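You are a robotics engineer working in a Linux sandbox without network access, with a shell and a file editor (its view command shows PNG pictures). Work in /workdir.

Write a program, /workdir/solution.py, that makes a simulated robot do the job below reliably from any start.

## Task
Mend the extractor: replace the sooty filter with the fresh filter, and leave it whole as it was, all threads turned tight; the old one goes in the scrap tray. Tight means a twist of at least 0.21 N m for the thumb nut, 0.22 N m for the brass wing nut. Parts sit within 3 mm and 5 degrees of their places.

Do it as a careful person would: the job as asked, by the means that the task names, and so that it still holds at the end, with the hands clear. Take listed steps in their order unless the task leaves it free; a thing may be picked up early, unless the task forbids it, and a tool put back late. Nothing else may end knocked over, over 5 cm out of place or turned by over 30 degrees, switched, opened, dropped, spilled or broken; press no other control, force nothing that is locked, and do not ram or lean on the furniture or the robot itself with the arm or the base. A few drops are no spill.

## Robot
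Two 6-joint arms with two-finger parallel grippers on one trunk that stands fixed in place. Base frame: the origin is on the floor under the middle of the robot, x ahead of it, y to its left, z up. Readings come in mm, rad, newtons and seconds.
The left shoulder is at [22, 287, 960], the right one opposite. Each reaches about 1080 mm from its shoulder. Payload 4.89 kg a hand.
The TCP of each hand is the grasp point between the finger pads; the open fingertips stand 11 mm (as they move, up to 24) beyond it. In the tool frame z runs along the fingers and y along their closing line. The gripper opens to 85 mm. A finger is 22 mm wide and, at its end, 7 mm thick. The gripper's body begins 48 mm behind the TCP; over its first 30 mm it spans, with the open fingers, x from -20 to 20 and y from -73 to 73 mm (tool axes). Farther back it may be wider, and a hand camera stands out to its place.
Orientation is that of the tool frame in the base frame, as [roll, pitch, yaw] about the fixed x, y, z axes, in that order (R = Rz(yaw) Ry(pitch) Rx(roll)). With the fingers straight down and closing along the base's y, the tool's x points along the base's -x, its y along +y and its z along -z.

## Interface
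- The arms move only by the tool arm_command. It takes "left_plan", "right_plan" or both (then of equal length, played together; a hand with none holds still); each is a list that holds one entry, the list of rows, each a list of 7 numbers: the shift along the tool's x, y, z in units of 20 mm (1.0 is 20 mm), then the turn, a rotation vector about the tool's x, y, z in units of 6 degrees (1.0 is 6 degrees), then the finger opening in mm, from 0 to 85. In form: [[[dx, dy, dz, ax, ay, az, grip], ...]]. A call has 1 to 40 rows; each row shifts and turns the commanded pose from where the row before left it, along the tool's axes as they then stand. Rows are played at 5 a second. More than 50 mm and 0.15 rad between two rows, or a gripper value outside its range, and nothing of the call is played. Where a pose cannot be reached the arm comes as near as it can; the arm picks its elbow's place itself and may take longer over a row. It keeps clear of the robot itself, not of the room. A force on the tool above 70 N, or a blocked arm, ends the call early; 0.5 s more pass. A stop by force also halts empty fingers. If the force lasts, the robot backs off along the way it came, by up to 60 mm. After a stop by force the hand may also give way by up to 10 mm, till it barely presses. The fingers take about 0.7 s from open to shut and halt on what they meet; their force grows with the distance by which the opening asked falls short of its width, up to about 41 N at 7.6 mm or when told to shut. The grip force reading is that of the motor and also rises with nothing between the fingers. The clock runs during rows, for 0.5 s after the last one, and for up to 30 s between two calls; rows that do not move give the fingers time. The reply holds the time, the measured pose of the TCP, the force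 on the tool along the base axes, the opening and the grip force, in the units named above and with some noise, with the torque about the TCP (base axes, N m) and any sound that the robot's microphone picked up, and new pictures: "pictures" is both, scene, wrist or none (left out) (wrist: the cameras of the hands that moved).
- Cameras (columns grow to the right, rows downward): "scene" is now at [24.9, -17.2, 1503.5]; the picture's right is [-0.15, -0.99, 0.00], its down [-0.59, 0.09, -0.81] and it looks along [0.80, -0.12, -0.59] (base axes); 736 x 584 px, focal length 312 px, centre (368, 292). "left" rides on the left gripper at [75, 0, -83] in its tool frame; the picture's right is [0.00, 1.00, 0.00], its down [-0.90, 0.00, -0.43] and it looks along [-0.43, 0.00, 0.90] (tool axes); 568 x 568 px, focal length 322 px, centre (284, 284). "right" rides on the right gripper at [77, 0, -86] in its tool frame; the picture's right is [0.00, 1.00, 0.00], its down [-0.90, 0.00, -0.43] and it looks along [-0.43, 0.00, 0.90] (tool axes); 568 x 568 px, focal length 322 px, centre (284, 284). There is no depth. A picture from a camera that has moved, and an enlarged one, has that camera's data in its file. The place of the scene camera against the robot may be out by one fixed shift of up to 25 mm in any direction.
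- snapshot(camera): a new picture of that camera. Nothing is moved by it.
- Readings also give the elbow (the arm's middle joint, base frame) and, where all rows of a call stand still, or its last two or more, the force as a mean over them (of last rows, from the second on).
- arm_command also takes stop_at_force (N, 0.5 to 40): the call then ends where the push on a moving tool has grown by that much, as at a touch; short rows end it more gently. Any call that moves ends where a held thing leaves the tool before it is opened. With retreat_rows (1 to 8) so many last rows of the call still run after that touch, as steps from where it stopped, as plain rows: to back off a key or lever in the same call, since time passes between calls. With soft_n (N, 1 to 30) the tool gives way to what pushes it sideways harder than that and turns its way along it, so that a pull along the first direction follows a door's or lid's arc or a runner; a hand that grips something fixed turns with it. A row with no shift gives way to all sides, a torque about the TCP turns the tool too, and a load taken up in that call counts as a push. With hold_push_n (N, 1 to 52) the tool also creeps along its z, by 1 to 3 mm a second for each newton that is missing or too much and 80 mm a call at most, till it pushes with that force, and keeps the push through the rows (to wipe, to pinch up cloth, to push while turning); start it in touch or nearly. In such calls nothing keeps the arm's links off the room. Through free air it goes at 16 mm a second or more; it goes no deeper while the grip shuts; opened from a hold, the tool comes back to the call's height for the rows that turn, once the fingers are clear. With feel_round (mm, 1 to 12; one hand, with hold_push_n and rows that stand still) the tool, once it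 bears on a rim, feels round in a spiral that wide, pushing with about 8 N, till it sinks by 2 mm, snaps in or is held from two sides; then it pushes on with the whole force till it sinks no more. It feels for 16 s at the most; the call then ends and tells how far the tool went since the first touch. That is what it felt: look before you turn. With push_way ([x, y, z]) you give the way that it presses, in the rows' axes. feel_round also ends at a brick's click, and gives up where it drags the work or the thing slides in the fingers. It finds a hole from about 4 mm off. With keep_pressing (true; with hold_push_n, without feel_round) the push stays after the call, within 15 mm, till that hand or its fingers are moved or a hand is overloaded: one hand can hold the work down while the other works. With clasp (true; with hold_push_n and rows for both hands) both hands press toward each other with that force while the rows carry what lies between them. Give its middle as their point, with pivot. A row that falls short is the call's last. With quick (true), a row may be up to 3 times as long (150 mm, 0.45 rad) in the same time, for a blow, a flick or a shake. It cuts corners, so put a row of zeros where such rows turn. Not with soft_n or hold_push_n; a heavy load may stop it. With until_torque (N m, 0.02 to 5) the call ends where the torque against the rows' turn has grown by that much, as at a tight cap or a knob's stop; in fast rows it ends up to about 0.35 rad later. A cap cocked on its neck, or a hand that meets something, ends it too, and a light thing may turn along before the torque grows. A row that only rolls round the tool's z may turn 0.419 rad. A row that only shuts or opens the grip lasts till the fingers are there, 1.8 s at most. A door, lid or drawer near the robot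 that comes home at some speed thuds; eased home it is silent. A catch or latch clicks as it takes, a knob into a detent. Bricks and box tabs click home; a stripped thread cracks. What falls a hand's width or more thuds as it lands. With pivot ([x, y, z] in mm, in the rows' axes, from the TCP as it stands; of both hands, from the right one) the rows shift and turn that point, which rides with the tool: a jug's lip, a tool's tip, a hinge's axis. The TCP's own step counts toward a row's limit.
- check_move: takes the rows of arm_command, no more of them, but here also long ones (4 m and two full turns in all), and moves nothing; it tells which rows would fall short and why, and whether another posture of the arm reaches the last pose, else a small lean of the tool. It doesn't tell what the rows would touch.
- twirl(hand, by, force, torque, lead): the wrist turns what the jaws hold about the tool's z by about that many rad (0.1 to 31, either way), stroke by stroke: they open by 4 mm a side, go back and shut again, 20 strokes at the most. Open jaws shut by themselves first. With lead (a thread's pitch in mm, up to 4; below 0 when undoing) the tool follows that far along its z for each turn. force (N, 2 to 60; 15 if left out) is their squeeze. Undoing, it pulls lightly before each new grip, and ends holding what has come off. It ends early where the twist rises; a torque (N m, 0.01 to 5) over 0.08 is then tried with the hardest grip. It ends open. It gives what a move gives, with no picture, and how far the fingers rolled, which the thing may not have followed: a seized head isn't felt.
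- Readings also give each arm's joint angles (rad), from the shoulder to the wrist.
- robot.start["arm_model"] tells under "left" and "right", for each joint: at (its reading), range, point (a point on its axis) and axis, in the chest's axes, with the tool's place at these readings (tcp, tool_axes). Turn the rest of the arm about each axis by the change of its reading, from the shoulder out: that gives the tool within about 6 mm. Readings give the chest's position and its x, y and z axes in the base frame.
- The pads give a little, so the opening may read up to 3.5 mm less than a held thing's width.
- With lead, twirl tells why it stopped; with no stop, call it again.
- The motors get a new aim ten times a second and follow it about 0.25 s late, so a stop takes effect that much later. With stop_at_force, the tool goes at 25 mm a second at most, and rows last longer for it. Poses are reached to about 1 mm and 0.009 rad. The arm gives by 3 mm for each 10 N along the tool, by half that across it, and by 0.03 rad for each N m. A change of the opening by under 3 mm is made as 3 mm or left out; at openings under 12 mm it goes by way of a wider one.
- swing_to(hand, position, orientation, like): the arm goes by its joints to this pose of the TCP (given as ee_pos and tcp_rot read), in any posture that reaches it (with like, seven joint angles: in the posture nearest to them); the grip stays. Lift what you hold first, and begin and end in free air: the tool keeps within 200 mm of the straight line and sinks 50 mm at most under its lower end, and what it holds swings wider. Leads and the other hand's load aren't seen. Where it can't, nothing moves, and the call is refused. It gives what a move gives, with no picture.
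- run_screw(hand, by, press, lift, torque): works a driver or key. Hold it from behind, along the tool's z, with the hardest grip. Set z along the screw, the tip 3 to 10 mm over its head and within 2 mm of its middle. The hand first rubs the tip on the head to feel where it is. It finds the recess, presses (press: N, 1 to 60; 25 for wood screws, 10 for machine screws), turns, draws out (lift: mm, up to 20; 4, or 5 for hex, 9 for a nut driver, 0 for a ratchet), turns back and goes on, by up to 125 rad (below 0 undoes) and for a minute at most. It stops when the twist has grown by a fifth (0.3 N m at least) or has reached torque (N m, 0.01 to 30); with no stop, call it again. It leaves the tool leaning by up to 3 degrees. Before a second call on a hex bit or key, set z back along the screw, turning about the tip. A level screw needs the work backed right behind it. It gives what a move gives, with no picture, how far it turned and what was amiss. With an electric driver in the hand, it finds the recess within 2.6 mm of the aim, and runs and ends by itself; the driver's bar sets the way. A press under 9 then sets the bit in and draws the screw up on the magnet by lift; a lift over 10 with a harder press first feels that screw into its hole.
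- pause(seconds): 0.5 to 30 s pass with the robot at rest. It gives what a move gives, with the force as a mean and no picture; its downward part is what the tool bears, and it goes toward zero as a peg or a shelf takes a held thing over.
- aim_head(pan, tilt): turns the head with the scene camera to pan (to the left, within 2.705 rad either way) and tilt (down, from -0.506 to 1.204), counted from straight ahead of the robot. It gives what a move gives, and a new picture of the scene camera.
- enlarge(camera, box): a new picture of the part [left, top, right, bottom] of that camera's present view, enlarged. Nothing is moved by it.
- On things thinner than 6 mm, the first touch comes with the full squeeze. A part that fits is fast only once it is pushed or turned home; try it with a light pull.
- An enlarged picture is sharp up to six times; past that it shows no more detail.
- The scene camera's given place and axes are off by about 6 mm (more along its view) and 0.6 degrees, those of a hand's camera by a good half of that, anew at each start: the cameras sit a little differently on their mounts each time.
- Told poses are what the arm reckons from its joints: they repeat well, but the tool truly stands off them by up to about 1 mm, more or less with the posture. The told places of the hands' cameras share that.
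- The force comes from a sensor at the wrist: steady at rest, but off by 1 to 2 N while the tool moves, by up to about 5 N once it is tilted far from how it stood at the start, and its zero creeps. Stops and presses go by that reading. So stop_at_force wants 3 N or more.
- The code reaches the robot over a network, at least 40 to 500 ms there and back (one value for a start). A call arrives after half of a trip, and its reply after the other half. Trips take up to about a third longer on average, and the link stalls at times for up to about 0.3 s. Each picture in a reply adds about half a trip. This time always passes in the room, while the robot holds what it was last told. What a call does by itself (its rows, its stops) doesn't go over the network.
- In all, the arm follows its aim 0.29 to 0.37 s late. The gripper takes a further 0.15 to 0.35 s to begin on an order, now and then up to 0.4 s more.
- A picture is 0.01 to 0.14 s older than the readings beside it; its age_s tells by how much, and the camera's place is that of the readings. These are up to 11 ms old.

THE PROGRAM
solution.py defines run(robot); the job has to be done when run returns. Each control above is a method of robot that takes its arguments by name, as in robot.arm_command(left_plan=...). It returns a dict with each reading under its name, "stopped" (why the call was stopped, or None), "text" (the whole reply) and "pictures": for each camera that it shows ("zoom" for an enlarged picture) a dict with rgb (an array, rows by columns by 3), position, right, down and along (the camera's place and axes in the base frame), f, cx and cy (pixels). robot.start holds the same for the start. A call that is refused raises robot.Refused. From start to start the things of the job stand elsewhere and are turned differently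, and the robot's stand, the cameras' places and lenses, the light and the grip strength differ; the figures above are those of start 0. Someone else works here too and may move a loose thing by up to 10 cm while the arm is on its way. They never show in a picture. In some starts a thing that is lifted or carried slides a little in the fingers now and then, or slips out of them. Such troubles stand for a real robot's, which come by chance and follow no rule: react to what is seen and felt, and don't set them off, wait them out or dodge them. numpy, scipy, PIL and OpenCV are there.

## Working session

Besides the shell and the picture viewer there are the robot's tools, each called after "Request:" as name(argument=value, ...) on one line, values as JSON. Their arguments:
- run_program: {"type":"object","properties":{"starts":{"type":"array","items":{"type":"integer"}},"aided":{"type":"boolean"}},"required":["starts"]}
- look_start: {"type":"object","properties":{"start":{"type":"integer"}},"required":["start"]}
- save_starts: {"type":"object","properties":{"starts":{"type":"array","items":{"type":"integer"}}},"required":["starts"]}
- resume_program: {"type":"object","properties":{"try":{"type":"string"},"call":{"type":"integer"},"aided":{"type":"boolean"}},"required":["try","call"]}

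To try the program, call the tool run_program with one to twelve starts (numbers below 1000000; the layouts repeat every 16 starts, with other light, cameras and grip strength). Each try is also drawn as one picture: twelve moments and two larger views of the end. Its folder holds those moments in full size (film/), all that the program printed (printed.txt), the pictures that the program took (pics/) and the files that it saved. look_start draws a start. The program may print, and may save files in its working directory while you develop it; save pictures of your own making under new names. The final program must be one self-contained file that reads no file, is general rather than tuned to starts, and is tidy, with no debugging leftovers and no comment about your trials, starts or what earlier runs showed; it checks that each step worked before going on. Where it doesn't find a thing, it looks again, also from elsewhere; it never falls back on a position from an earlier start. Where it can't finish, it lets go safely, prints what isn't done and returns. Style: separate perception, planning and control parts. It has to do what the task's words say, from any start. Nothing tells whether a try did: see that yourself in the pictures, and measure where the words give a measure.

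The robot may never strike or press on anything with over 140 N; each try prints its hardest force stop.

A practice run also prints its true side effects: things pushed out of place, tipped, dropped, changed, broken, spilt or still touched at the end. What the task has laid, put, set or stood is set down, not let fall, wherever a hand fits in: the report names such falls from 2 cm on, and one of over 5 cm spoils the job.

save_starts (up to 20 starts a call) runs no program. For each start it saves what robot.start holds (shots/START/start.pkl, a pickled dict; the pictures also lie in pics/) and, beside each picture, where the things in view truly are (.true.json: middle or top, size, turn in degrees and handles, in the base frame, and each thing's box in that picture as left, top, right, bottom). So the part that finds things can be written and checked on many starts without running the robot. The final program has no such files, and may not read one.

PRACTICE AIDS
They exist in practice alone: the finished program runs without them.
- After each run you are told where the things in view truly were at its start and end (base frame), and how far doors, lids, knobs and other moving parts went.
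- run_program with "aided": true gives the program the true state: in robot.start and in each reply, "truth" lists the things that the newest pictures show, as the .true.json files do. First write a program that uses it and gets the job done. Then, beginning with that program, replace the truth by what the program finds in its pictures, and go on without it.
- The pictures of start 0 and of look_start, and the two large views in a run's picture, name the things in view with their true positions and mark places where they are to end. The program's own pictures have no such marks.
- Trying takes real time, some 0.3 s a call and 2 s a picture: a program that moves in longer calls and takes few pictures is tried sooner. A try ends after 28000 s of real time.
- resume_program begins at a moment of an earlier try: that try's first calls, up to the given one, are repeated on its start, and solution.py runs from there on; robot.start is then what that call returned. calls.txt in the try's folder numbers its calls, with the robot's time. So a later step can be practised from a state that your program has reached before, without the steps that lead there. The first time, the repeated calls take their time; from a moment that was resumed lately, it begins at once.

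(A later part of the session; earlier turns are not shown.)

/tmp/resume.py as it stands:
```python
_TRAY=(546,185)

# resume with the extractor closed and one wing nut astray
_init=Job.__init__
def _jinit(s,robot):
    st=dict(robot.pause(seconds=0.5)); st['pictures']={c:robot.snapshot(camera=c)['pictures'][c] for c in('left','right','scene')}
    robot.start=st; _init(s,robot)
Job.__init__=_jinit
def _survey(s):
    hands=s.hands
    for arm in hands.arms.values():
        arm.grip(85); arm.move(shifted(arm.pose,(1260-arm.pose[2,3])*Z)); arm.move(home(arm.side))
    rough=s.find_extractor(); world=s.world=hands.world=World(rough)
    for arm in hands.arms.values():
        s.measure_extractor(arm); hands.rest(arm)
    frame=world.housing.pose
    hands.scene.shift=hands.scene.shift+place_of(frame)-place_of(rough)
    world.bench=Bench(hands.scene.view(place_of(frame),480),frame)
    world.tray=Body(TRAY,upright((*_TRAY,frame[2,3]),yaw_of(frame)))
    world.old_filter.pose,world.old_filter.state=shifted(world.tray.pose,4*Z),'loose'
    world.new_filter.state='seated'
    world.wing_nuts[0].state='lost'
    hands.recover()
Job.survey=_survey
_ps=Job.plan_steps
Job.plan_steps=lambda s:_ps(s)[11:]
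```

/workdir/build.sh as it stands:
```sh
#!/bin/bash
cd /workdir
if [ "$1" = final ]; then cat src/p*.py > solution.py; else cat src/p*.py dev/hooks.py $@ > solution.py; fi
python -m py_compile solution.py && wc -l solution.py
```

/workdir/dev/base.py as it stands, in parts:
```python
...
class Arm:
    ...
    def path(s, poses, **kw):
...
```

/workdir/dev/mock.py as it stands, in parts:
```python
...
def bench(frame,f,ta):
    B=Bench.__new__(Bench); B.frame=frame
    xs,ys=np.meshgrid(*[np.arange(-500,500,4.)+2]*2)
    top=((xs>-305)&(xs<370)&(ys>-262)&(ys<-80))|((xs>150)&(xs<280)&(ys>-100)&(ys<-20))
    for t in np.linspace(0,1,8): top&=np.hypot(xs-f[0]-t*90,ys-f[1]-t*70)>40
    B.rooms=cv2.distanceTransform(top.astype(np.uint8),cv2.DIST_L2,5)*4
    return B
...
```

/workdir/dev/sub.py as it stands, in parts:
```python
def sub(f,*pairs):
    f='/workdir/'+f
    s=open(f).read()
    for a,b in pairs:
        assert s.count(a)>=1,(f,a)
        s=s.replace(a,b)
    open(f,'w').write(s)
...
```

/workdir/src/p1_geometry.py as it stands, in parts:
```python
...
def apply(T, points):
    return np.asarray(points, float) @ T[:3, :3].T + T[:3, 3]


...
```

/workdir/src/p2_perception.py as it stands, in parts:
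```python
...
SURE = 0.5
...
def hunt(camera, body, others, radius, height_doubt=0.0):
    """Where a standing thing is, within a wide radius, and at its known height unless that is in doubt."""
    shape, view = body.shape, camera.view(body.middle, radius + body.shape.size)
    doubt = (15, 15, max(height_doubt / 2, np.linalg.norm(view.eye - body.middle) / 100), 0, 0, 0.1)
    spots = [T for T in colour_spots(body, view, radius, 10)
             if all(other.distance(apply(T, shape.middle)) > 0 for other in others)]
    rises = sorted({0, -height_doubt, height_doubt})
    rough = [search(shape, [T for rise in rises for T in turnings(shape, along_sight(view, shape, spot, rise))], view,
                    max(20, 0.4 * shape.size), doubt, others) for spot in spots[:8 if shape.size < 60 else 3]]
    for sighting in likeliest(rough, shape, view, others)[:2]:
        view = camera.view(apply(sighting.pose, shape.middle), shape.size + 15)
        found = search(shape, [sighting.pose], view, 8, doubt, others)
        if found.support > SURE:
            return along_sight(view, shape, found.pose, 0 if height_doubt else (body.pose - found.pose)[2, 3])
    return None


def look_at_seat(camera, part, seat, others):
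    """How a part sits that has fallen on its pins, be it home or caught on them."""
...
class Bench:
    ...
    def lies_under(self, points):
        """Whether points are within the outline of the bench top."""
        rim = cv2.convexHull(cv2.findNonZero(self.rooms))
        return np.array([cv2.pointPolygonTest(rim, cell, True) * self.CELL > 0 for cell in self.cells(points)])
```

```bash
cd /workdir; cat src/p5_job.py; cat dev/hooks.py
```

```text
# =============================================================================
# The job
# =============================================================================

USUAL_WORK_PLACE = np.array([680.0, 0.0, 900.0])
ATTEMPTS = 10


class Job:
    def __init__(self, robot):
        self.hands = Hands(robot)
        self.world = None
        self.reserved = []  # room on the bench that is kept for the cowl
        self.troubles = (Trouble, robot.Refused)

    def find_extractor(self):
        """Roughly, with the head camera."""
        scene = self.hands.scene
        for count, angle in enumerate(np.array([0, 0, 35, -35, 70, -70]) * DEG):
            guess = upright(turn(Z, angle) @ USUAL_WORK_PLACE)
            if count:
                scene.aim(place_of(guess))
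            found = hunt(scene, Body(CLOSED_EXTRACTOR, guess), [], 400, 50)
            if found is not None:
                faces_robot = found[:2, 1] @ found[:2, 3] > 0
                return found if faces_robot else found @ upright((0, 0, 0), np.pi)
        raise Trouble('the extractor is nowhere to be seen')

    def measure_extractor(self, arm):
        """Closely, with a hand's camera, which is calibrated on the way."""
        world = self.world
        extractor = Body(CLOSED_EXTRACTOR, world.housing.pose)
        for tool in viewpoints(world, arm.side, extractor.middle, 350)[:4]:
            if self.hands.gets_to(arm, tool, 85) and arm.camera.calibrate():
                found = hunt(arm.camera, extractor, [], 60, 20)
                if found is not None:
                    return world.place_housing(found)
        raise Trouble(f'the {arm.side} camera does not show the extractor')

    def survey(self):
        hands = self.hands
        for arm in hands.arms.values():
            arm.move(home(arm.side))
        rough = self.find_extractor()
        world = self.world = hands.world = World(rough)
        for arm in hands.arms.values():
            self.measure_extractor(arm)
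            hands.rest(arm)
        frame = world.housing.pose
        hands.scene.shift = hands.scene.shift + place_of(frame) - place_of(rough)
        world.bench = Bench(hands.scene.view(place_of(frame), 480), frame)
        tray, world.new_filter.pose = Body(TRAY, frame), frame
        for body, name in ((tray, 'scrap tray'), (world.new_filter, 'fresh filter')):
            found = hunt(hands.scene, body, world.things(), 420)
            body.pose = hands.find(body, hands.arms['left'], 420, name) if found is None else found
            world.tray = tray
        world.new_filter.state = 'loose'
        self.reserved = [Body(COWL, parking_goals(world, world.cowl).poses[0])]

    def get(self, part, goals):
        """Have a part in a hand that can take it to one of the goals.

        If no hand can, or one has failed to time and again, the part is moved to a better place first.
        """
        hands, world = self.hands, self.world
        arm = hands.holder_of(part)
        if not part.is_tipped:
            arm = arm or (hands.turn_nut(part, 1) if part.state == 'screwed' else hands.pick(part, goals))
            if arm and arm.tries < 3 and plan_placing(world, arm.side, part, arm.load.pose, goals())[1] is not None:
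                return arm
        world.poor_places.append(Body(part.shape, part.pose))
        elsewhere = partial(parking_goals, world, part, self.reserved)
        arm = arm or hands.pick(part, elsewhere) or hands.pick(part, elsewhere, makeshift_grips)
        if arm:
            hands.put_aside(arm, self.reserved)
            raise Trouble(f'the {part.name} had to be moved to a better place first')
        raise world.lose(part, f'no hand can take the {part.name} to its place')

    def park(self, part):
        """Take a part off the extractor and set it on the bench."""
        if part is self.world.cowl:
            self.reserved = []
        if part.state != 'loose':
            goals = partial(parking_goals, self.world, part, self.reserved)
            self.hands.set_down(self.get(part, goals), goals)

    def scrap(self, part):
        is_down = part.state == 'loose' or part.state == 'fallen' and part.is_tipped
        if not (is_down and self.world.is_in_tray(part)):
            goals = partial(tray_goals, self.world)
            self.hands.set_down(self.get(part, goals), goals, self.world.tray)

    def fit(self, part):
        if part.state not in ('seated', 'screwed'):
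            self.hands.put_on(self.get(part, partial(seat_goals, self.world, part)))

    def tighten(self, nut):
        self.fit(nut)
        self.hands.turn_nut(nut, -1)
        print(f'The {nut.name} is tight: it bore {nut.twist:.2f} N m.')

    def plan_steps(self):
        world = self.world
        steps = [(self.park, part) for part in (*world.wing_nuts, world.cowl, world.thumb_nut, world.lid)]
        steps.append((self.scrap, world.old_filter))
        for part in (world.new_filter, world.lid, world.thumb_nut, world.cowl, *world.wing_nuts[::-1]):
            steps.append((self.tighten if part.kind.tight else self.fit, part))
        return steps

    def insist(self, step, part):
        """Do a step; after trouble put things in order and try it again."""
        for attempt in range(1, ATTEMPTS + 1):
            try:
                if attempt > 1:
                    self.hands.recover()
                return step(part)
            except self.troubles as trouble:
                if attempt == ATTEMPTS:
                    raise
                print(f'Trying again: {trouble}.')

    def leave(self):
        """Set down what is still held, and take both hands away."""
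        hands = self.hands
        for arm in hands.arms.values():
            with suppress(*self.troubles):
                if arm.part:
                    hands.put_aside(arm)
                elif arm.opening == 0:
                    hands.open_and_leave(arm)
            with suppress(*self.troubles):
                hands.rest(arm)

    def do(self):
        steps = None
        try:
            self.survey()
            steps = self.plan_steps()
            while steps:
                self.insist(*steps[0])
                steps.pop(0)
            print('The filter is replaced and the extractor is closed.')
        except self.troubles as trouble:
            left = ', '.join(f'{step.__name__} the {part.name}' for step, part in steps) if steps else 'the whole job'
            print(f'Stopped: {trouble}. Not done: {left}.')
        if self.world:
            self.leave()


def run(robot):
    Job(robot).do()


# ---- development hooks (not part of the final program) ----
import time as _time, pickle as _pickle, traceback as _tb, sys as _sys
np.set_printoptions(precision=1, suppress=True, linewidth=200)
_S = dict(clock=0, truth=[], calls=0, pics=0, t0=_time.time())
_NAMES = {id(HOUSING): ('extractor housing', 95.5), id(CLOSED_EXTRACTOR): ('intake cowl', 162), id(COWL): ('intake cowl', 86), id(FILTER): ('filter', 42.5),
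          id(LID): ('filter lid', 8), id(THUMB_NUT): ('thumb nut', 9), id(WING_NUT): ('brass wing nut', 10.5), id(TRAY): ('scrap tray', 15)}
_LOG = open('log.txt', 'w')
def _log(*a): print('%6.1f #%d' % (_S['clock'], _S['calls']), *a, file=_LOG, flush=True)
_print = print
def print(*a, **k):
    _print(*a, **k)
    if 'file' not in k: _log('>>>', *a)
def _d(T): return '%s y%.0f t%.0f' % (T[:3, 3].round(1), yaw_of(T) / DEG, tilt_of(T) / DEG)
def _t(T): return '%s h%.0f l%.0f' % (T[:3, 3].round(1), head_of(T) / DEG % 360, np.degrees(np.arcsin(-T[2, 0])))
def _err(shape, T):
    if id(shape) not in _NAMES: return ''
    name, h = _NAMES[id(shape)]
    c = apply(T, (0, 0, h))
    os_ = [o for o in _S['truth'] if o['name'].endswith(name) and 'centre' in o]
    if not os_: return 'no truth'
    o = min(os_, key=lambda o: np.linalg.norm(o['centre'] - c))
    return 'ERR %s yaw %.0f truetilt %s' % (c - o['centre'], 0 if shape.is_round else wrap(yaw_of(T) - o['yaw'] * DEG, np.pi) / DEG, o['tilt'])
class _Robot:
    def __init__(s, r): s.r = r; s.start = r.start; s.Refused = r.Refused
    def __getattr__(s, name):
        f = getattr(s.r, name)
        def g(**k):
            rep = f(**k); _S['calls'] += 1; _S['clock'] = rep.get('clock', _S['clock'])
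            if rep.get('pictures'):
                _S['pics'] += 1
                t = rep.get('truth', []); _S['truth'] = t['things'] if isinstance(t, dict) else t
            for l in rep['text'].split('\n'):
                if 'heard' in l or 'short' in l: _log('   !!', l[:150])
            if rep.get('stopped') and not ('stop_at_force' in k or 'until_torque' in k) or 'left the tool' in str(rep.get('stopped')): _log('   !! stopped', rep['stopped'][:150])
            return rep
        return g
_search = search
def search(shape, guesses, view, radius, doubt, others=()):
    r = _search(shape, guesses, view, radius, doubt, others)
    caller = (_sys._getframe(1).f_code.co_name + '<' + _sys._getframe(2).f_code.co_name).replace('<genexpr><look_at_load', 'load')
    line_ = '%s %s p%d sup %.2f %s %s' % (caller, _NAMES.get(id(shape), ('pads',))[0], _S['pics'], r.support, _d(r.pose), _err(shape, r.pose))
    if 'wings' in caller: _S['wing'] = 'p%d sup %.2f y%.0f z%.1f %s' % (_S['pics'], r.support, yaw_of(r.pose) / DEG, r.pose[2, 3], _err(shape, r.pose))
    elif caller.startswith('hunt_fallen') and 'point' in _sys._getframe(1).f_locals: _S.setdefault('rests', []).append('%.2f' % r.support)
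    elif not caller.startswith('hunt') or 'rough' in _sys._getframe(1).f_locals: _log('  ', line_)
    _S.setdefault('fits', []).append(dict(call=_S['calls'], caller=caller, name=_NAMES.get(id(shape), ('pads',))[0], camera=view.camera, hand=None if view.hand is None else view.hand.pose, guesses=guesses, pose=r.pose, support=r.support,
                                          others=[(_NAMES.get(id(o.shape), ('?',))[0], o.pose) for o in others], truth=_S['truth'], radius=radius, doubt=doubt, width=_S.get('width')))
    return r
def _wrap(cls, name, before=None, after=None):
    f = getattr(cls, name)
    def g(*a, **k):
        if before: before(*a, **k)
        r = f(*a, **k)
        if after: after(r, *a, **k)
        return r
    setattr(cls, name, g)
_wrap(Camera, 'view', lambda s, *a: _S.update(width=s.arm.width if s.arm else None))
_wrap(Hands, 'travel', None, lambda r, s, arm, T, *a: _log('travel', arm.side, _t(T), 'off %.1f' % gap_between(arm.pose, T)))
_wrap(Arm, 'lower', None, lambda r, s, T, *a: _log('lower -> %.1f' % r, 'lat', (s.pose - T)[:2, 3], 'w', s.width))
_wrap(Arm, 'feel_in', lambda s, *a: _S.update(p=s.pose), lambda r, s, *a: _log('FEEL moved', (s.pose - _S['p'])[:3, 3], 'w', s.width))
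def _step(s, step, p):
    _log('===', step.__name__, p.name, 'real %.0f' % (_time.time() - _S['t0']))
_wrap(Job, 'insist', _step)
def _dump(s):
    w = s.world; _S['dumps'] = _S.get('dumps', 0) + 1
    _pickle.dump(dict(housing=w.housing.pose, tray=w.tray.pose, rooms=w.bench.rooms, frame=w.bench.frame, parts=[(p.pose, p.state, p.raised, p.twist) for p in w.parts],
        arms={k: (a.pose, a.opening, a.last_opening, a.part and a.part.name, a.load and a.load.pose, a.camera.mount, a.camera.shift) for k, a in s.arms.items()}, scene=(s.scene.mount, s.scene.shift)), open('state_%d.pkl' % _S['calls'], 'wb'))
_wrap(Job, 'insist', lambda s, *a: _dump(s.hands))
_wrap(Hands, 'recover', _dump)
_wrap(Turner, '__init__', lambda s, w, arm, nut, W: _log('window', W.side, 'start %.0f W %.0f' % (W.start / DEG, W.width / DEG), _t(arm.pose)))
_wrap(Turner, 'stroke', None, lambda r, s, *a: _log('  stroke h%.1f a%.0f w%.1f' % (s.nut.raised, s.angle / DEG, s.arm.width), 'RES' * int(s.resists), 'F', s.effort()[0], 'tw %.2f' % s.effort()[1], 'piv', s.pivot, 'st', s.stalls, _S.pop('wing', '')))
_wrap(Turner, 'nip', lambda s, *a: _S.update(nips=[]), lambda r, s, *a: _log('    nips', *_S.pop('nips'), '-> %.2f' % s.nut.twist))
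_wrap(Turner, 'swing', None, lambda r, s, *a, **k: _S['nips'].append('%.0f:%.0f' % (s.angle / DEG, 100 * s.effort()[1])) if 'nips' in _S else None)
_wrap(Turner, 'comes_off', None, lambda r, s: _log('  pull', r))
def _truth_of(p):
    name = _NAMES[id(p.shape)][0]; c = p.middle
    os_ = [o for o in _S['truth'] if o['name'].endswith(name if p.shape is not FILTER else p.name) and 'centre' in o]
    o = min(os_, key=lambda o: np.linalg.norm(o['centre'] - c), default=None)
    return 'none' if o is None else 'true %s tilt %s' % (np.array(o['centre']) - c, o['tilt'])
_wrap(Hands, 'locate', None, lambda r, s, p, arm: _log('LOCATED', p.name, p.state, 'p%d' % _S['pics'], _d(p.pose), 'ab', apply(inverse(s.world.housing.pose), p.middle).round(), _truth_of(p), *_S.pop('rests', [])))
_run = run
def run(robot):
    try: _run(_Robot(robot))
    except Exception as e: _tb.print_exc(file=_LOG); print('CRASH', repr(e), _tb.extract_tb(e.__traceback__)[-1][1:3])
    _pickle.dump(_S.get('fits'), open('fits.pkl', 'wb'))
    print('END real %.0f pics %d' % (_time.time() - _S['t0'], _S['pics']))
_wrap(Arm, 'play', lambda s, *a, **k: _S.update(q=s.pose), lambda r, s, *a, **k: _log('  press', (s.pose - _S['q'])[:3, 3], s.force) if k.get('hold_push_n') == 9 else None)
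```

```bash
cd /workdir; cat dev/refall.py; cat dev/sub.py; cat dev/mkresume.py
```

```text
# re-run hunt_fallen on the saved pictures of logged runs
import sys; sys.path.insert(0,'/workdir/dev')
from refit import *
import time
KINDS={'brass wing nut':WING_KIND,'thumb nut':THUMB_KIND,'filter':FILTER_KIND,'filter lid':LID_KIND,'intake cowl':COWL_KIND}
class Cam:
    def __init__(s,views): s.views=views; s.n=0
    def view(s,place,radius):
        s.n+=1
        if s.n==1: return s.views[0]
        def score(v):
            px,g=v.project(place); return np.abs(px-v.extent/2).max()/(v.extent.min()/2)>0.7,g
        return min(s.views,key=score)
if __name__=='__main__':
  for run in sys.argv[1:]:
    run,*only=run.split(':')
    try: M=picmap(run); F=fits(run)
    except Exception as e: continue
    groups=[]
    for f in F:
        if 'hunt_fallen' in f['caller'] or 'closely' in f['caller']:
            if f['call'] not in M: continue
            if not groups or groups[-1][0]['call']!=f['call']: groups.append([])
            groups[-1].append(f)
    states=sorted(int(os.path.basename(s)[6:-4]) for s in glob.glob(f'/workdir/runs/{run}/state_*.pkl'))
    for i,g in enumerate(groups):
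        f=g[0]
        if f['radius']==8 or only and str(f['call']) not in only: continue
        zooms=[h for h in groups[i+1:i+3] if h[0]['radius']==8 and h[0]['call']<=f['call']+2]
        views=[view_for(h[0],M) for h in [g]+zooms]
        w,S=restore(run,max([s for s in states if s<=f['call']] or states[:1]))
        kind=KINDS[f['name']]; old=[h for z in zooms for h in z]
        ob=max(old,key=lambda h:h['support']) if old else None
        others=[Body(SH[n],T) for n,T in f['others'] if n in SH]
        centre=np.mean([place_of(h['guesses'][0]) for h in g],0) if ob is None else place_of(ob['pose'])
        lost=[p for p in w.parts if p.kind is kind and p.state=='lost']
        part=Part(kind.shape,lost[0].pose if lost else pose(centre),'p',kind,np.eye(4),'lost')
        t=time.time(); T=hunt_fallen(Cam(views),part,w.bench,others,200)
        same=ob and T is not None and gap_between(T,ob['pose'])<2.5 and abs(tilt_of(T)-tilt_of(ob['pose']))<5*DEG
        print(run,f['call'],f['name'],'SAME t%.0f'%(tilt_of(T)/DEG) if same else ('old',ob and (desc(ob['pose']),'%.2f'%ob['support']),'| new',T is not None and desc(T)),'%.0fs'%(time.time()-t),flush=True)
def sub(f,*pairs):
    f='/workdir/'+f
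    s=open(f).read()
    for a,b in pairs:
        assert s.count(a)>=1,(f,a)
        s=s.replace(a,b)
    open(f,'w').write(s)
def between(f,a,b,new):
    f='/workdir/'+f
    s=open(f).read(); i=s.index(a); j=s.index(b,i) if b else len(s)
    open(f,'w').write(s[:i]+new+s[j:])
import sys,pickle,base64,zlib
run,call,skip=sys.argv[1],sys.argv[2],int(sys.argv[3])
b=base64.b64encode(zlib.compress(open(f'/workdir/runs/{run}/state_{call}.pkl','rb').read())).decode()
open('/tmp/resume.py','w').write(f'''
import base64 as _b64, zlib as _zl
_ST=_pickle.loads(_zl.decompress(_b64.b64decode("{b}")))
_init=Job.__init__
def _jinit(s,robot):
    st=dict(robot.pause(seconds=0.5)); st['pictures']={{c:robot.snapshot(camera=c)['pictures'][c] for c in('left','right','scene')}}
    robot.start=st; _init(s,robot)
Job.__init__=_jinit
def _survey(s):
    h=s.hands; w=s.world=h.world=World(_ST['housing']); w.tray=Body(TRAY,_ST['tray'])
    w.bench=Bench.__new__(Bench); w.bench.rooms=_ST['rooms']; w.bench.frame=_ST['frame']
    for p,v in zip(w.parts,_ST['parts']): p.pose,p.state,p.raised,p.twist=v
    for k,a in h.arms.items():
        _,a.opening,a.last_opening,name,load,a.camera.mount,a.camera.shift=_ST['arms'][k]
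        if name: a.part=[p for p in w.parts if p.name==name][0]; a.load=Body(a.part.shape,load)
    h.scene.mount,h.scene.shift=_ST['scene']
    if w.cowl.state=='seated' and w.new_filter.state=='loose': s.reserved=[Body(COWL,parking_goals(w,w.cowl).poses[0])]
    h.recover()
Job.survey=_survey
_ps=Job.plan_steps
Job.plan_steps=lambda s:_ps(s)[{skip}:]
''')
```

```bash
cd /workdir; cat src/p3_planning.py
```

```text
# =============================================================================
# Planning
# =============================================================================

SIDES = {'left': 1, 'right': -1}
UPPER_ARM, FOREARM, WRIST_LINK, HAND_LENGTH, WRIST_OFFSET, LINK_RADIUS = 425, 392, 100, 242, 134, 60
HAND_CAMERA = np.array([76, 0, -84])
BACK_OFF = 50
CRUISE = FILTER_HEIGHT + 20  # over the bench, where someone may have moved things
LEANS = np.array([0, 8, 15, 22, 30, -20, -30, -42, -55, -63]) * DEG


def tool_axes(head, lean=0.0):
    """Fingers down, the camera towards `head`, and the hand leaning by `lean` to the camera's side."""
    return turn(Z, head) @ np.diag([1.0, -1.0, -1.0]) @ turn(Y, -lean)


def head_of(tool):
    return np.arctan2(tool[0, 1], -tool[1, 1])


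def arm_base(side):
    return np.array([60.0, 420.0 * SIDES[side], 960.0])


def home(side, load=None):
    """Where a hand rests, with its load upright."""
    axes = load.pose[:3, :3].T if load else tool_axes(0)
    axes = turn(Z, np.pi - head_of(axes)) @ axes
    return pose((350 + HAND_LENGTH * max(axes[0, 2], 0), 450 * SIDES[side], 1260), axes)


def backed(tool, distance=BACK_OFF):
    return tool @ pose(-distance * Z)


def grip_on(kind, lean):
    """The tool's pose in the frame of a held part, with the camera over the part's x axis.

    The more the hand leans, the farther the pads' lowest corner must reach past the part's axis.
    """
    axes, low_side = tool_axes(0, lean), 1 if lean >= 0 else -1
    corner = (low_side * np.interp(abs(lean) / DEG, (0, 15, 30, 63), (11, 10.5, 4.5, -3.5)), 0, kind.floor)
    return pose(corner - axes @ (11 * low_side, 0, fingertip(kind.width)), axes)


def postures(side, tools, reserve=0.3):
    """For tool poses: how awkward the arm is there, and points along its links.

    It is infinitely awkward out of reach, or with less than the `reserve` left to the limits of reach.
    """
    along = tools[:, :3, 2]
    wrist = tools[:, :3, 3] - HAND_LENGTH * along - arm_base(side)
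    far = np.maximum(np.hypot(wrist[:, 0], wrist[:, 1]), WRIST_OFFSET)
    azimuth = np.arctan2(wrist[:, 1], wrist[:, 0]) + SIDES[side] * np.arcsin(WRIST_OFFSET / far)
    out = np.c_[np.cos(azimuth), np.sin(azimuth), 0 * azimuth]
    normal = np.cross(Z, out)
    across = np.cross(along, normal)
    sine = np.linalg.norm(across, axis=1)
    across /= np.maximum(sine, 1e-9)[:, None]
    joint = wrist - WRIST_LINK * across
    ahead, up = np.sum(joint * out, 1), joint[:, 2]
    bend = np.arccos(np.clip((ahead ** 2 + up ** 2 - UPPER_ARM ** 2 - FOREARM ** 2) / (2 * UPPER_ARM * FOREARM), -1, 1))
    shoulder = np.arctan2(ahead, up) - np.arctan2(FOREARM * np.sin(bend), UPPER_ARM + FOREARM * np.cos(bend))
    roll = np.arccos(np.clip(-np.sum(across * tools[:, :3, 0], 1), -1, 1))
    reachable = np.min([(far - 215) / 100, bend, 3 * (2.64 - bend), 3 * (sine - 0.26), 4 * (3 - roll)], 0) > reserve
    elbow = UPPER_ARM * (np.sin(shoulder)[:, None] * out + np.cos(shoulder)[:, None] * Z)
    forearm_end = joint + SIDES[side] * WRIST_OFFSET * normal
    links = [wrist, joint] + [forearm_end + share * (elbow - forearm_end) for share in (0, 0.2, 0.4, 0.6, 0.8, 1)]
    strain = 0.3 * roll + 1.5 * np.maximum(0.8 - bend, 0)
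    return np.where(reachable, strain, np.inf), np.stack(links, 1) + arm_base(side)


def tip_weights(points, opening):
    """At a grip the fingertips may come six times nearer to things than the rest of the hand."""
    return np.where(points[:, 2] > fingertip(opening) - 14, 6.0, 1.0)


def clearances(bodies, side, tools, opening, limit, load=None, gripping=False, reserve=0.3):
    """For tool poses the least gap, up to a limit, between the arm and the bodies; minus infinity out of reach."""
    strain, links = postures(side, tools, reserve)
    gaps, inside = np.full(len(tools), -np.inf), np.isfinite(strain)
    points = hand_shape(opening).skin
    weights = tip_weights(points, opening) if gripping else np.ones(len(points))
    if load:
        points = np.vstack([points, apply(load.pose, load.shape.skin)])
        weights = np.r_[weights, np.ones(len(load.shape.skin))]
    bodies = [*bodies, Body(RESTING_HAND, home(next(other for other in SIDES if other != side)))]
    if inside.any():
        points = tools[inside, :3].transpose(1, 0, 2) @ np.c_[points, np.ones(len(points))].T
        hand_gaps = reduce(np.minimum, (body.nearness(points, limit) for body in bodies)) * weights
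        link_gaps = reduce(np.minimum, (body.distance(links[inside]) for body in bodies)) - LINK_RADIUS
        gaps[inside] = np.minimum(hand_gaps.min(1), link_gaps.min(1))
    return gaps


def may_draw_back(world, side, tool, opening):
    """Whether a hand can draw back along its fingers without leaving its reach or coming near anything."""
    now, then = clearances(world.obstacles(), side, np.array([tool, backed(tool)]), opening, 8, reserve=0.2)
    return then >= max(now, 0)


def line(start, end, step=30.0, turn_step=0.12, long_way=False):
    """Tool poses in even steps after `start` up to `end`."""
    heads = head_of(start), head_of(end)
    swing = wrap(heads[1] - heads[0])
    swing -= long_way * 2 * np.pi * np.sign(swing)
    first, last = (turn(Z, -head) @ T[:3, :3] for head, T in zip(heads, (start, end)))
    lean = Rotation.from_matrix(last @ first.T).as_rotvec()
    count = int(max(gap_between(start, end) / step, np.linalg.norm(lean + swing * Z) / turn_step)) + 1
    return [pose(start[:3, 3] + share * (end[:3, 3] - start[:3, 3]),
                 turn(Z, heads[0] + share * swing) @ turn(lean, share) @ first)
            for share in np.arange(1, count + 1) / count]


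def plan_route(world, side, start, end, opening, load=None):
    """Tool poses that lead from start to end, clear of all things: straight, or up, across and down.

    Where no such way is clear, the route goes round by a pose in the middle of the arm's reach.
    """
    def over(T, height):
        ways = [way * (1, 1, 0) for way in (arm_base(side) - place_of(T), place_of(T) - place_of(world.housing.pose))]
        inward, outward = (way / max(np.linalg.norm(way), 1) for way in ways)
        rise = max(height - T[2, 3], 0) * Z
        slanting = [90 * turn(Z, angle) @ inward for angle in (-1, 1)]
        return [shifted(T, rise + pull) for pull in (0, 70 * inward, 160 * inward, 40 * outward, *slanting)]

    def routes_at(heights, *via):
        found = [[start, up, *via, down, end] for height in heights
                 for up, down in itertools.product(over(start, height), over(end, height))]
        return sorted(found, key=lambda corners: sum(map(gap_between, corners, corners[1:])))

    def gaps_at(tools):
        return clearances(bodies, side, np.array(tools), opening, 22, load, reserve=0.12)

    def is_clear(first, last, long_way, margin):
        key = (first.tobytes(), last.tobytes(), long_way)
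        if key not in checked:
            tools = np.array(line(first, last, 15, 0.06, long_way))
            checked[key] = tools, gaps_at(tools) if np.isfinite(postures(side, tools, 0.12)[0]).all() else -np.inf
        tools, gaps = checked[key]
        eased = [gap - 2 + (margin - 6) / 100 * np.linalg.norm(tools[:, :3, 3] - T[:3, 3], axis=1)
                 for T, gap in zip((start, end), end_gaps)]
        return np.all(gaps >= np.minimum(margin, np.minimum(*eased)))

    bodies, checked = world.obstacles(), {}
    end_gaps = np.maximum(gaps_at([start, end]), 0)
    carried = np.vstack([hand_shape(opening).skin] + ([apply(load.pose, load.shape.skin)] if load else []))
    cruise = world.bench_height + CRUISE - min((carried @ T[2, :3]).min() for T in (start, end))
    low, top = sorted((start[2, 3], end[2, 3]))
    routes = [[start, end]] if low > cruise or gap_between(start, end) < 30 else []
    routes += routes_at(max(top, cruise) + np.array([0, 40, 80, 130, 190, 260]))
    routes += routes_at(np.arange(max(low, cruise), top, 40))
    routes += routes_at([cruise, cruise + 130], shifted(home(side, load), (150, -250 * SIDES[side], 0)))
    for margin, long_way, corners in itertools.product((20, 8), (False, True), routes):
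        legs = [(a, b, long_way and k == len(corners) // 2 - 1) for k, (a, b) in enumerate(zip(corners, corners[1:]))]
        if all(is_clear(*leg, margin) for leg in legs):
            return [T for a, b, long in legs for T in line(a, b, long_way=long) + [b]]
    raise NoWay(f'the {side} hand has no clear way')


def viewpoints(world, side, place, distance):
    """Tool poses that show a place to the hand's camera, easiest first."""
    seen_at = HAND_CAMERA + distance * turn(Y, -20 * DEG)[:, 2]
    options = [(head, lean) for lean in np.array([0, 15, 30]) * DEG for head in np.arange(12) * np.pi / 6]
    tools = np.array([pose(place, tool_axes(*option)) @ pose(-seen_at) for option in options])
    cost = postures(side, tools)[0] + np.abs(options)[:, 1]
    clear = clearances(world.obstacles(), side, tools, 85, 30) >= 30
    return [tools[k] for k in np.argsort(cost) if clear[k]]


def is_hidden(world, part, tools):
    """For tool poses: whether other things stand between the hand's camera and a part that is off the extractor."""
    rays = tools[..., :3, :3] @ HAND_CAMERA + tools[..., :3, 3] - part.middle
    far = np.linalg.norm(rays, axis=-1, keepdims=True)
    sight = part.middle + rays / far * np.linspace(part.shape.size, far, 20)
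    gaps = reduce(np.minimum, (body.distance(sight) for body in world.things(but=part))).min(0)
    return (gaps < 2) & (part not in world.mounted_parts)


def lift_of(world, part, part_pose):
    """How far a part is raised from a pose before it travels; one that lies may swing down as it rises."""
    free = part.kind.rise if world.is_over_seat(part, part_pose) else 30
    return free + 12 + (1.2 if tilt_of(part_pose) > 80 * DEG else 0.1) * part.shape.size


def best_tool(world, side, part, tools, costs, lift, further_cost=lambda tool: 0, bound=np.inf):
    """The cost and index of the best tool pose at which a part can be gripped, let go and lifted."""
    bodies, best = world.obstacles(but=part), (bound, None)
    lifted = tools + (pose(lift * Z) - np.eye(4))
    usable = np.abs(tools[:, 2, 1]) < 0.3
    points = hand_shape(round(part.width)).skin
    heights = tools[usable, 2, :3] @ points.T + tools[usable, 2, 3:] - world.bench_height
    usable[usable] = (heights * tip_weights(points, round(part.width))).min(1) >= 4
    costs = np.where(usable, costs, np.inf) + np.max([postures(side, T)[0] for T in (tools, backed(tools), lifted)], 0)
    for k in np.argsort(costs)[:150]:
        if costs[k] >= best[0] - 0.2:
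            break
        gap = np.inf
        for poses, opening in (([backed(tools[k], distance) for distance in (0, BACK_OFF / 2, BACK_OFF)], part.opening),
                               ([tools[k], (tools[k] + lifted[k]) / 2, lifted[k]], round(part.width))):
            if gap >= 4:
                gap = min(gap, 12, *clearances(bodies, side, np.array(poses), opening, 12, gripping=True))
        if gap >= 4:
            best = min(best, (costs[k] + (12 - gap) / 16 + further_cost(tools[k]), k), key=lambda option: option[0])
    return best


@dataclass
class Goals:
    """Poses to choose from, such as those in which a part may be left, with a cost for each."""
    poses: np.ndarray
    costs: np.ndarray

    @classmethod
    def of(cls, pairs):
        return cls(*map(np.array, zip(*pairs)))

    def without(self, shunned):
        """The goals that are unlike all the shunned poses."""
        keep = np.ones(len(self.costs), bool)
        for T in shunned:
            keep &= (np.abs(self.poses - T)[:, :3] > (0.3, 0.3, 0.3, 50)).any((1, 2))
        return Goals(self.poses[keep], self.costs[keep])


def all_round(T, count=24):
    return [T @ upright((0, 0, 0), angle) for angle in np.arange(count) * 2 * np.pi / count]


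def seat_goals(world, part):
    seat = world.seat_of(part)
    poses = np.array(all_round(seat, {COWL_KIND: 1, WING_KIND: 72}.get(part.kind, 24)))
    if part.kind is not WING_KIND:
        return Goals(poses, np.zeros(len(poses)))
    window = plan_window(world.without(part), replace(part, pose=seat, raised=0), -1)
    holds = np.array([min(map(window.hold, yaw_of(T) - SEATING)) for T in poses])
    return Goals(poses[holds > -5 * DEG], -5 * np.minimum(holds[holds > -5 * DEG], 20 * DEG))


def tray_goals(world):
    return Goals(np.array(all_round(shifted(world.tray.pose, TRAY_FLOOR * Z))), np.zeros(24))


def lie_of(axes):
    """The tilt and the roll of a part with these axes."""
    return np.arccos(np.clip(axes[2, 2], -1, 1)), np.arctan2(axes[2, 1], -axes[2, 0])


def attitudes(part):
    """How a part may be left on the bench, with costs: upright or, if it has tipped over, as near to it as may be."""
    if not part.is_tipped:
        return [(np.eye(4), 0)]
    now, roll = lie_of(part.pose)
    rolls = np.arange(12) * np.pi / 6 if now > 160 * DEG else [roll]
    yaw = 0 if part.shape.size < 60 else -roll
    tilts = [(tilt * DEG, tilt / 40) for tilt in part.kind.tumble.tilts if tilt < now / DEG - 25] + [(now, 6)]
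    return [(upright((0, 0, 0), yaw) @ part.shape.resting(tilt, roll), cost) for tilt, cost in tilts for roll in rolls]


def askew_attitudes(load):
    """How a part that is held askew may be let go on the bench, with costs."""
    lies = [lie_of(tool_axes(0, lean) @ load.pose[:3, :3]) for lean in LEANS]
    return [(load.shape.resting(tilt, roll), 3 * tilt) for tilt, roll in lies]


def parking_goals(world, part, reserved=(), lies=None):
    """Places on the bare bench, well away from its edge, from other things and, if possible, from reserved places."""
    frame, shape = world.bench.frame, part.shape
    foot = shape.skin[shape.skin[:, 2] < 12]
    foot = foot[::max(1, len(foot) // 40)] * (1, 1, 0) + 8 * Z
    places = disc(420, 20)
    places = places[(places[:, 1] < -70) & (world.bench.room_at(apply(frame, places)) > 30)]
    large, found = shape.size > 60, []
    for yaw in np.array([-45, 0, 45, 90]) * DEG if large else (0,):
        points = apply(frame, places[:, None] + foot @ turn(Z, yaw).T)
        room = world.bench.room_at(points).min(1)
        gap, spare = (reduce(np.minimum, (body.distance(points).min(1) for body in bodies), np.full(len(places), 70))
                      for bodies in ([*world.things(but=part), *world.zones()], [*world.poor_places, *reserved]))
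        from_filter = np.linalg.norm(apply(frame, places) - place_of(world.new_filter.pose), axis=1)
        cost = (np.linalg.norm(places, axis=1) / 600 - np.minimum(room, 55) / 40 - np.minimum(gap, spare) / 40
                - np.minimum(from_filter, 300 if large else 150) / 100 + 4 * (spare <= 12))
        worth = np.where((room > 10) & (gap > 12), -cost, -np.inf)
        found += [(cost[k], frame @ upright(places[k], yaw)) for k in peaks(worth, places, 25, 25 if large else 70)]
    if not found:
        raise Trouble(f'there is no room on the bench for the {part.name}')
    found.sort(key=lambda option: option[0])
    spots = [(T, cost) for cost, spot in found for T in all_round(spot, 2 if large else 12)]
    goals = Goals.of((T @ attitude, cost + extra) for attitude, extra in lies or attitudes(part)
                     for T, cost in spots)
    # A part that stays on its side is stood up best with its top towards the robot.
    goals.costs += np.where(np.abs(goals.poses[:, 2, 2]) < 0.2, 1 + goals.poses[:, 0, 2], 0)
    return goals


def plan_placing(world, side, part, in_hand, goals):
    """The cost of the best goal for a part that is held so, and that goal or None."""
    if not len(goals.poses):
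        return np.inf, None
    tools = pose(2 * Z) @ goals.poses @ inverse(in_hand)
    cost, k = best_tool(world, side, part, tools, goals.costs - goals.costs.min(), lift_of(world, part, goals.poses[0]))
    return cost, None if k is None else goals.poses[k]


def grips_round(part, point, heads, leans, bench_height):
    """Tool poses with the fingertips just past a point of a part, but clear of what it lies on, with costs."""
    floor, found = max(part.bottom, bench_height) + 1.5, []
    for head, lean in itertools.product(heads, leans):
        axes = tool_axes(head, lean)
        tip = point + 9 * axes[:, 2]
        tip[2] = max(tip[2], floor + 11 * abs(np.sin(lean)))
        found.append((pose(tip - fingertip(part.width) * axes[:, 2], axes), 1.5 * abs(lean)))
    return found


def proper_grips(world, part):
    """Tool poses in which the pads close squarely on a part, whether it stands or lies."""
    if not part.is_tipped:
        angles = (-12, 0, 12, 168, 180, 192) if part.kind is WING_KIND else range(0, 360, 15)
        return Goals.of((part.pose @ upright((0, 0, 0), angle * DEG) @ grip_on(part.kind, lean), 1.5 * abs(lean))
                        for lean in LEANS for angle in angles)
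    is_upside_down = tilt_of(part.pose) > 160 * DEG
    ahead = part.pose[:2, 0 if is_upside_down else 2]
    heads = np.arctan2(ahead[1], ahead[0]) + np.arange(0, 360, 30 if is_upside_down else 180) * DEG
    return Goals.of(grips_round(part, apply(part.pose, part.kind.tumble.waist * Z), heads, LEANS, world.bench_height))


def makeshift_grips(world, part):
    """Tool poses that pinch a part in a tight spot anyhow, if need be with the edge of the pads."""
    leans = np.array([-55, -42, -30, -22, -15, -10, -5, 0, 5, 10, 15, 22, 30]) * DEG
    grips = grips_round(part, part.middle, np.arange(0, 360, 15) * DEG, leans, world.bench_height)
    return Goals.of((shifted(tool, aside * tool[:3, 0] * (1, 1, 0) + up * Z), cost + (abs(aside) + up) / 5)
                    for aside, up in itertools.product((0, -3, 3, -7, 7), (0, 3)) for tool, cost in grips)


def plan_grasp(world, part, grips, goals):
    """The side and the one of the grips with which a part is best taken to one of the goals, or None."""
    def cost_of_placing(side, tool):
        return plan_placing(world, side, part, inverse(tool) @ part.pose, goals)[0]

    best, bound, costs = None, np.inf, grips.costs + 2 * is_hidden(world, part, grips.poses)
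    for side in SIDES:
        fits = clearances([part, *world.obstacles(but=part)], side, grips.poses, part.opening, 4, gripping=True) >= 4
        bound, k = best_tool(world, side, part, grips.poses, np.where(fits, costs, np.inf),
                             lift_of(world, part, part.pose), partial(cost_of_placing, side), bound)
        best = best if k is None else (side, grips.poses[k])
    return best


# How far a wing nut's wings lead the fingers' closing line: with the pads flat on the hub they
# have play between two angles; held by their tips they take a twist that grows with the lead.
HUB_DRIVE, HUB_PLAY = 68 * DEG, 110 * DEG
TIP_LEAST, TIP_FIRM, TIP_MOST = -14 * DEG, 15 * DEG, 35 * DEG
SEATING = np.array([5, 35]) * DEG  # a wing nut comes tight within this range past its whole turns


@dataclass
class Window:
    """The range of headings in which a hand can turn a nut. `way` is 1 to undo it and -1 to do it up."""
    side: str
    grip: np.ndarray
    way: int
    start: float
    width: float
    entry: float = 0.0

    def tool(self, place, angle):
        """The tool's pose on a nut, at an angle from the window's start."""
        return upright(place, self.start + self.way * angle) @ self.grip

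    def wing_angle(self, yaw):
        return (self.way * (yaw - self.start - np.pi / 2) - TIP_LEAST) % np.pi + TIP_LEAST

    def hold(self, yaw):
        """How well (above 0) the hand can put a firm twist on wings that stand so."""
        angle = self.wing_angle(yaw)
        return max(min(a - TIP_FIRM, HUB_DRIVE + self.width - 6 * DEG - a) for a in (angle, angle + np.pi))

    def stroke(self, yaw, near_seat):
        """First and last angle of the next stroke on a wing nut, and where its wings will then be."""
        angle = self.wing_angle(yaw)
        if near_seat and angle + np.pi < HUB_DRIVE + self.width - 10 * DEG:
            angle += np.pi
        elif angle > HUB_PLAY + self.width - 8 * DEG:
            angle -= np.pi
        if angle >= TIP_MOST:
            first, last = min(max(angle - HUB_PLAY, 0), self.width), self.width
            lead = max(angle - first, HUB_DRIVE)
        else:
            first = 0 if near_seat else max(angle - 10 * DEG, 0)
            lead = angle - first
            last = min(self.width, 28 * DEG) if near_seat and lead < 4 * DEG else self.width
        return first, last, yaw + self.way * (last + lead - angle)


def longest_run(flags):
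    """Start and length of the longest run of true flags round a circle."""
    best, length = (0, 0), 0
    for k, flag in enumerate(np.r_[flags, flags]):
        length = length + 1 if flag else 0
        best = max(best, (k + 1 - length, min(length, len(flags))), key=lambda run: run[1])
    return best


def plan_window(world, nut, way, firm_yaws=()):
    """The best window in which to turn a nut; a wing nut should take a firm twist at the given yaws."""
    bodies, step = world.obstacles(but=nut), 2 * DEG
    seat = place_of(nut.pose) * (1, 1, 0) + world.seat_of(nut)[2, 3] * Z
    enough = 114 * DEG if nut.kind is WING_KIND else np.pi
    best, best_worth = None, -np.inf
    for lean, side in itertools.product(sorted(LEANS, key=abs), SIDES):
        if enough - 0.3 * abs(lean) < best_worth:
            continue
        grip = grip_on(nut.kind, lean)
        tools = np.array(all_round(pose(seat), 180)) @ grip
        strain = postures(side, tools + (pose((nut.kind.lead + 4) * Z) - np.eye(4)), 0.22)[0]
        usable = np.isfinite(strain)
        for opening in (nut.kind.opening, round(nut.kind.width)):
            usable[usable] = clearances(bodies, side, tools[usable], opening, 3, gripping=True, reserve=0.22) >= 3
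        first, count = longest_run(usable)
        kept = min(count, round(enough / step) + 1)
        if kept < 20:
            continue
        run = min(((k + np.arange(kept)) % 180 for k in range(first, first + count - kept + 1)),
                  key=lambda indices: strain[indices].max())[::way]
        window = Window(side, grip, way, run[0] * step, (kept - 1) * step)
        hold = min((window.hold(yaw) for yaw in firm_yaws), default=1)
        worth = (window.width - 0.3 * abs(lean) - 0.1 * strain[run].max()
                 + 3 * min(hold - 8 * DEG, 0) + 8 * min(window.width - 60 * DEG, 0))
        if worth > best_worth:
            off_middle = np.abs(np.arange(kept) - kept / 2) * step
            _, k = best_tool(world, side, nut, tools[run], off_middle, lift_of(world, nut, nut.pose))
            if k is not None:
                best, best_worth, window.entry = window, worth, k * step
    if best is None:
        raise Trouble(f'no hand can turn the {nut.name}')
    return best
```

```bash
cd /workdir; python - <<'E'
import sys; sys.path.insert(0,'dev')
from sub import *
sub('src/p2_perception.py',
("""        if found.support > SURE:
            return found.pose
    return None


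def look_at_load""","""        if found.support > SURE and bench.lies_under([apply(found.pose, shape.middle)])[0]:
            return found.pose
    return None


def look_at_load"""),
("""        \"\"\"Whether points are within the outline of the bench top.\"\"\"""","""        \"\"\"Whether points are well within the outline of the bench top.\"\"\""""),
("""* self.CELL > 0 for cell""","""* self.CELL > 5 for cell"""))
E
grep -n "def apply" -A4 src/p1_geometry.py; ./build.sh; cd dev; OMP_NUM_THREADS=1 timeout 550 python refall.py 051_start407 051_start308 051_start401 2>&1 | tail -30
```

```text
52:def apply(T, points):
53-    return np.asarray(points, float) @ T[:3, :3].T + T[:3, 3]
54-
55-
56-def shifted(T, by):
2074 solution.py
051_start407 678 thumb nut ('old', ('[351.74  96.11 916.74] yaw -69.8 tilt 89.8', '0.67'), '| new', False) 7s
051_start407 682 thumb nut ('old', ('[312.81  -8.34 916.56] yaw 104.7 tilt 89.8', '0.69'), '| new', False) 2s
051_start407 686 thumb nut ('old', ('[382.78  40.98 916.79] yaw 132.6 tilt 90.0', '0.82'), '| new', False) 1s
051_start407 690 thumb nut ('old', ('[512.7  -40.96 916.94] yaw -129.5 tilt 90.0', '0.67'), '| new', False) 7s
051_start407 696 thumb nut ('old', ('[370.13 -64.38 916.8 ] yaw -114.0 tilt 90.1', '0.70'), '| new', '[509.99  69.58 920.34] yaw -16.5 tilt 89.4') 11s
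051_start407 700 thumb nut ('old', ('[404.23 -11.17 916.29] yaw 153.0 tilt 90.1', '0.59'), '| new', False) 11s
051_start407 704 thumb nut ('old', ('[370.63  52.67 916.53] yaw 123.3 tilt 90.1', '0.73'), '| new', False) 7s
051_start407 708 thumb nut ('old', ('[266.11  80.19 916.71] yaw 125.3 tilt 89.9', '0.71'), '| new', False) 0s
051_start407 712 thumb nut ('old', ('[307.9  -96.22 916.72] yaw 21.7 tilt 90.2', '0.65'), '| new', False) 0s
051_start407 716 thumb nut ('old', ('[340.29 -23.56 916.67] yaw -44.9 tilt 92.3', '0.83'), '| new', False) 1s
051_start407 720 thumb nut ('old', ('[320.4  -65.55 916.69] yaw -90.3 tilt 90.4', '0.65'), '| new', False) 0s
051_start407 724 thumb nut ('old', ('[364.04 -84.59 916.31] yaw 150.6 tilt 90.3', '0.65'), '| new', False) 2s
051_start407 730 thumb nut ('old', ('[324.68  17.34 917.29] yaw -37.1 tilt 89.9', '0.52'), '| new', False) 1s
051_start407 734 thumb nut ('old', ('[405.    25.8  916.73] yaw -27.2 tilt 89.9', '0.65'), '| new', False) 0s
051_start407 738 thumb nut ('old', ('[314.27  85.33 915.96] yaw 58.0 tilt 89.3', '0.53'), '| new', False) 14s
051_start407 742 thumb nut ('old', ('[348.29 107.81 916.74] yaw -75.8 tilt 89.8', '0.64'), '| new', False) 10s
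051_start407 746 thumb nut ('old', ('[383.76  62.76 916.64] yaw -44.9 tilt 90.0', '0.68'), '| new', False) 5s
051_start407 750 thumb nut ('old', ('[311.27  31.15 915.98] yaw -72.3 tilt 90.4', '0.75'), '| new', False) 3s
051_start407 754 thumb nut ('old', ('[367.67  16.58 916.78] yaw -37.0 tilt 89.8', '0.63'), '| new', False) 1s
051_start407 758 thumb nut ('old', ('[430.36  12.18 916.29] yaw 2.8 tilt 89.7', '0.69'), '| new', False) 0s
051_start407 764 thumb nut ('old', ('[475.78   6.74 916.18] yaw 45.0 tilt 87.0', '0.65'), '| new', '[536.83  66.05 928.88] yaw 138.2 tilt 130.4') 13s
051_start407 768 thumb nut ('old', ('[407.26 -10.38 916.74] yaw -6.2 tilt 89.7', '0.68'), '| new', '[519.82  82.28 920.08] yaw -39.4 tilt 90.3') 19s
051_start407 772 thumb nut ('old', ('[299.69 -23.91 916.55] yaw -79.1 tilt 89.8', '0.67'), '| new', False) 1s
051_start407 776 thumb nut ('old', ('[369.21 -40.82 916.05] yaw 146.4 tilt 90.3', '0.78'), '| new', False) 2s
051_start407 780 thumb nut ('old', ('[336.15  56.46 916.87] yaw -57.4 tilt 89.9', '0.54'), '| new', False) 3s
051_start407 784 thumb nut ('old', ('[393.3   38.12 916.73] yaw -14.6 tilt 89.5', '0.62'), '| new', False) 0s
051_start407 788 thumb nut ('old', ('[414.75  85.8  916.5 ] yaw -135.1 tilt 89.5', '0.72'), '| new', False) 9s
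051_start407 792 thumb nut ('old', ('[380.19  39.52 916.35] yaw 136.0 tilt 89.8', '0.52'), '| new', False) 10s
051_start308 285 brass wing nut SAME t0 12s
051_start401 343 filter SAME t0 4s
```

```bash
cd /workdir; ls runs/051_start407/state_*; grep -n "#46[0-9] \|#47[0-9] " runs/051_start407/log.txt | head -40; python dev/mkresume.py 051_start407 467 8 && ./build.sh /tmp/resume.py
```

```text
runs/051_start407/state_195.pkl
runs/051_start407/state_22.pkl
runs/051_start407/state_281.pkl
runs/051_start407/state_285.pkl
runs/051_start407/state_301.pkl
runs/051_start407/state_358.pkl
runs/051_start407/state_374.pkl
runs/051_start407/state_394.pkl
runs/051_start407/state_405.pkl
runs/051_start407/state_429.pkl
runs/051_start407/state_448.pkl
runs/051_start407/state_467.pkl
runs/051_start407/state_509.pkl
runs/051_start407/state_546.pkl
runs/051_start407/state_582.pkl
runs/051_start407/state_617.pkl
runs/051_start407/state_657.pkl
runs/051_start407/state_691.pkl
runs/051_start407/state_725.pkl
runs/051_start407/state_759.pkl
202:1197.4 #460    look_at<confirm thumb nut p124 sup 0.77 [ 654.3 -118.3  900.8] y0 t0 no truth
203:1202.3 #463    look_at<approach thumb nut p125 sup 0.83 [ 652.5 -118.1  901.5] y0 t0 no truth
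204:1211.9 #467    !! heard: thud
205:1211.9 #467    !! stopped stopped in row 13 (left hand): the held thing left the tool; the commanded pose is now the measured one
206:1211.9 #467 >>> Trying again: the thumb nut slipped out of the fingers.
207:1231.2 #471 travel left [ 657.7   74.8 1175.4] h150 l-0 off 0.4
208:1231.2 #473 LOCATED thumb nut fallen p128 [533.   70.8 905.5] y0 t0 ab [-141. -191.   13.] none 0.50 0.52 0.44
209:1249.4 #474 travel left [ 350.  450. 1260.] h180 l-0 off 2.0
210:1258.0 #475 travel right [560.6  54.8 979.2] h330 l30 off 0.9
211:1258.0 #476    look_at<confirm thumb nut p129 sup 0.39 [534.3  69.2 905.8] y0 t0 no truth
212:1258.0 #478 LOCATED thumb nut fallen p131 [501.  -11.  915.8] y-83 t90 ab [ -99. -277.   14.] none 0.39 0.70 0.36
213:1284.3 #479 travel right [ 350. -450. 1260.] h180 l-0 off 1.4
2095 solution.py
```

Request:
resume_program(try="051_start407", call=467, aided=false)

```text
start 407: the program ran to its end; ended at 2654 s after 597 calls; force stops 0; side effects: none; picture: runs/052_start407/film.png
truly, at the start (base frame, mm): fresh filter middle [742.0, -46.0, 942.0], turned -119.0 degrees; intake cowl middle [769.0, 104.0, 1062.0], turned -45.0 degrees; brass wing nut middle [710.0, 163.0, 990.0], turned -45.0 degrees; brass wing nut middle [827.0, 45.0, 990.0], turned -45.0 degrees; fume scrap top [617.0, 256.0, 904.0], turned -45.0 degrees
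truly, at the end (base frame, mm): fresh filter middle [768.0, 103.0, 1018.0], turned -116.0 degrees; filter lid middle [768.0, 103.0, 1069.0], turned -65.0 degrees; intake cowl middle [767.0, 103.0, 1062.0], turned -46.0 degrees; brass wing nut middle [710.0, 162.0, 990.0], turned -37.0 degrees; brass wing nut middle [826.0, 43.0, 990.0], turned 84.0 degrees; sooty filter middle [615.0, 258.0, 946.0], turned -31.0 degrees; fume scrap top [617.0, 256.0, 904.0], turned -45.0 degrees
truly, parts that move: left workbench drawer slides from 0 (shut) to 415 (open) mm: 0 at the start, 0 to 0 on the way, 0 at the end
Trying again: the thumb nut had to be moved to a better place first.
Trying again: the thumb nut had to be moved to a better place first.
Trying again: the thumb nut had to be moved to a better place first.
The thumb nut is tight: it bore 0.36 N m.
The left wing nut is tight: it bore 0.40 N m.
The right wing nut is tight: it bore 0.48 N m.
The filter is replaced and the extractor is closed.
END real 1984 pics 114
```

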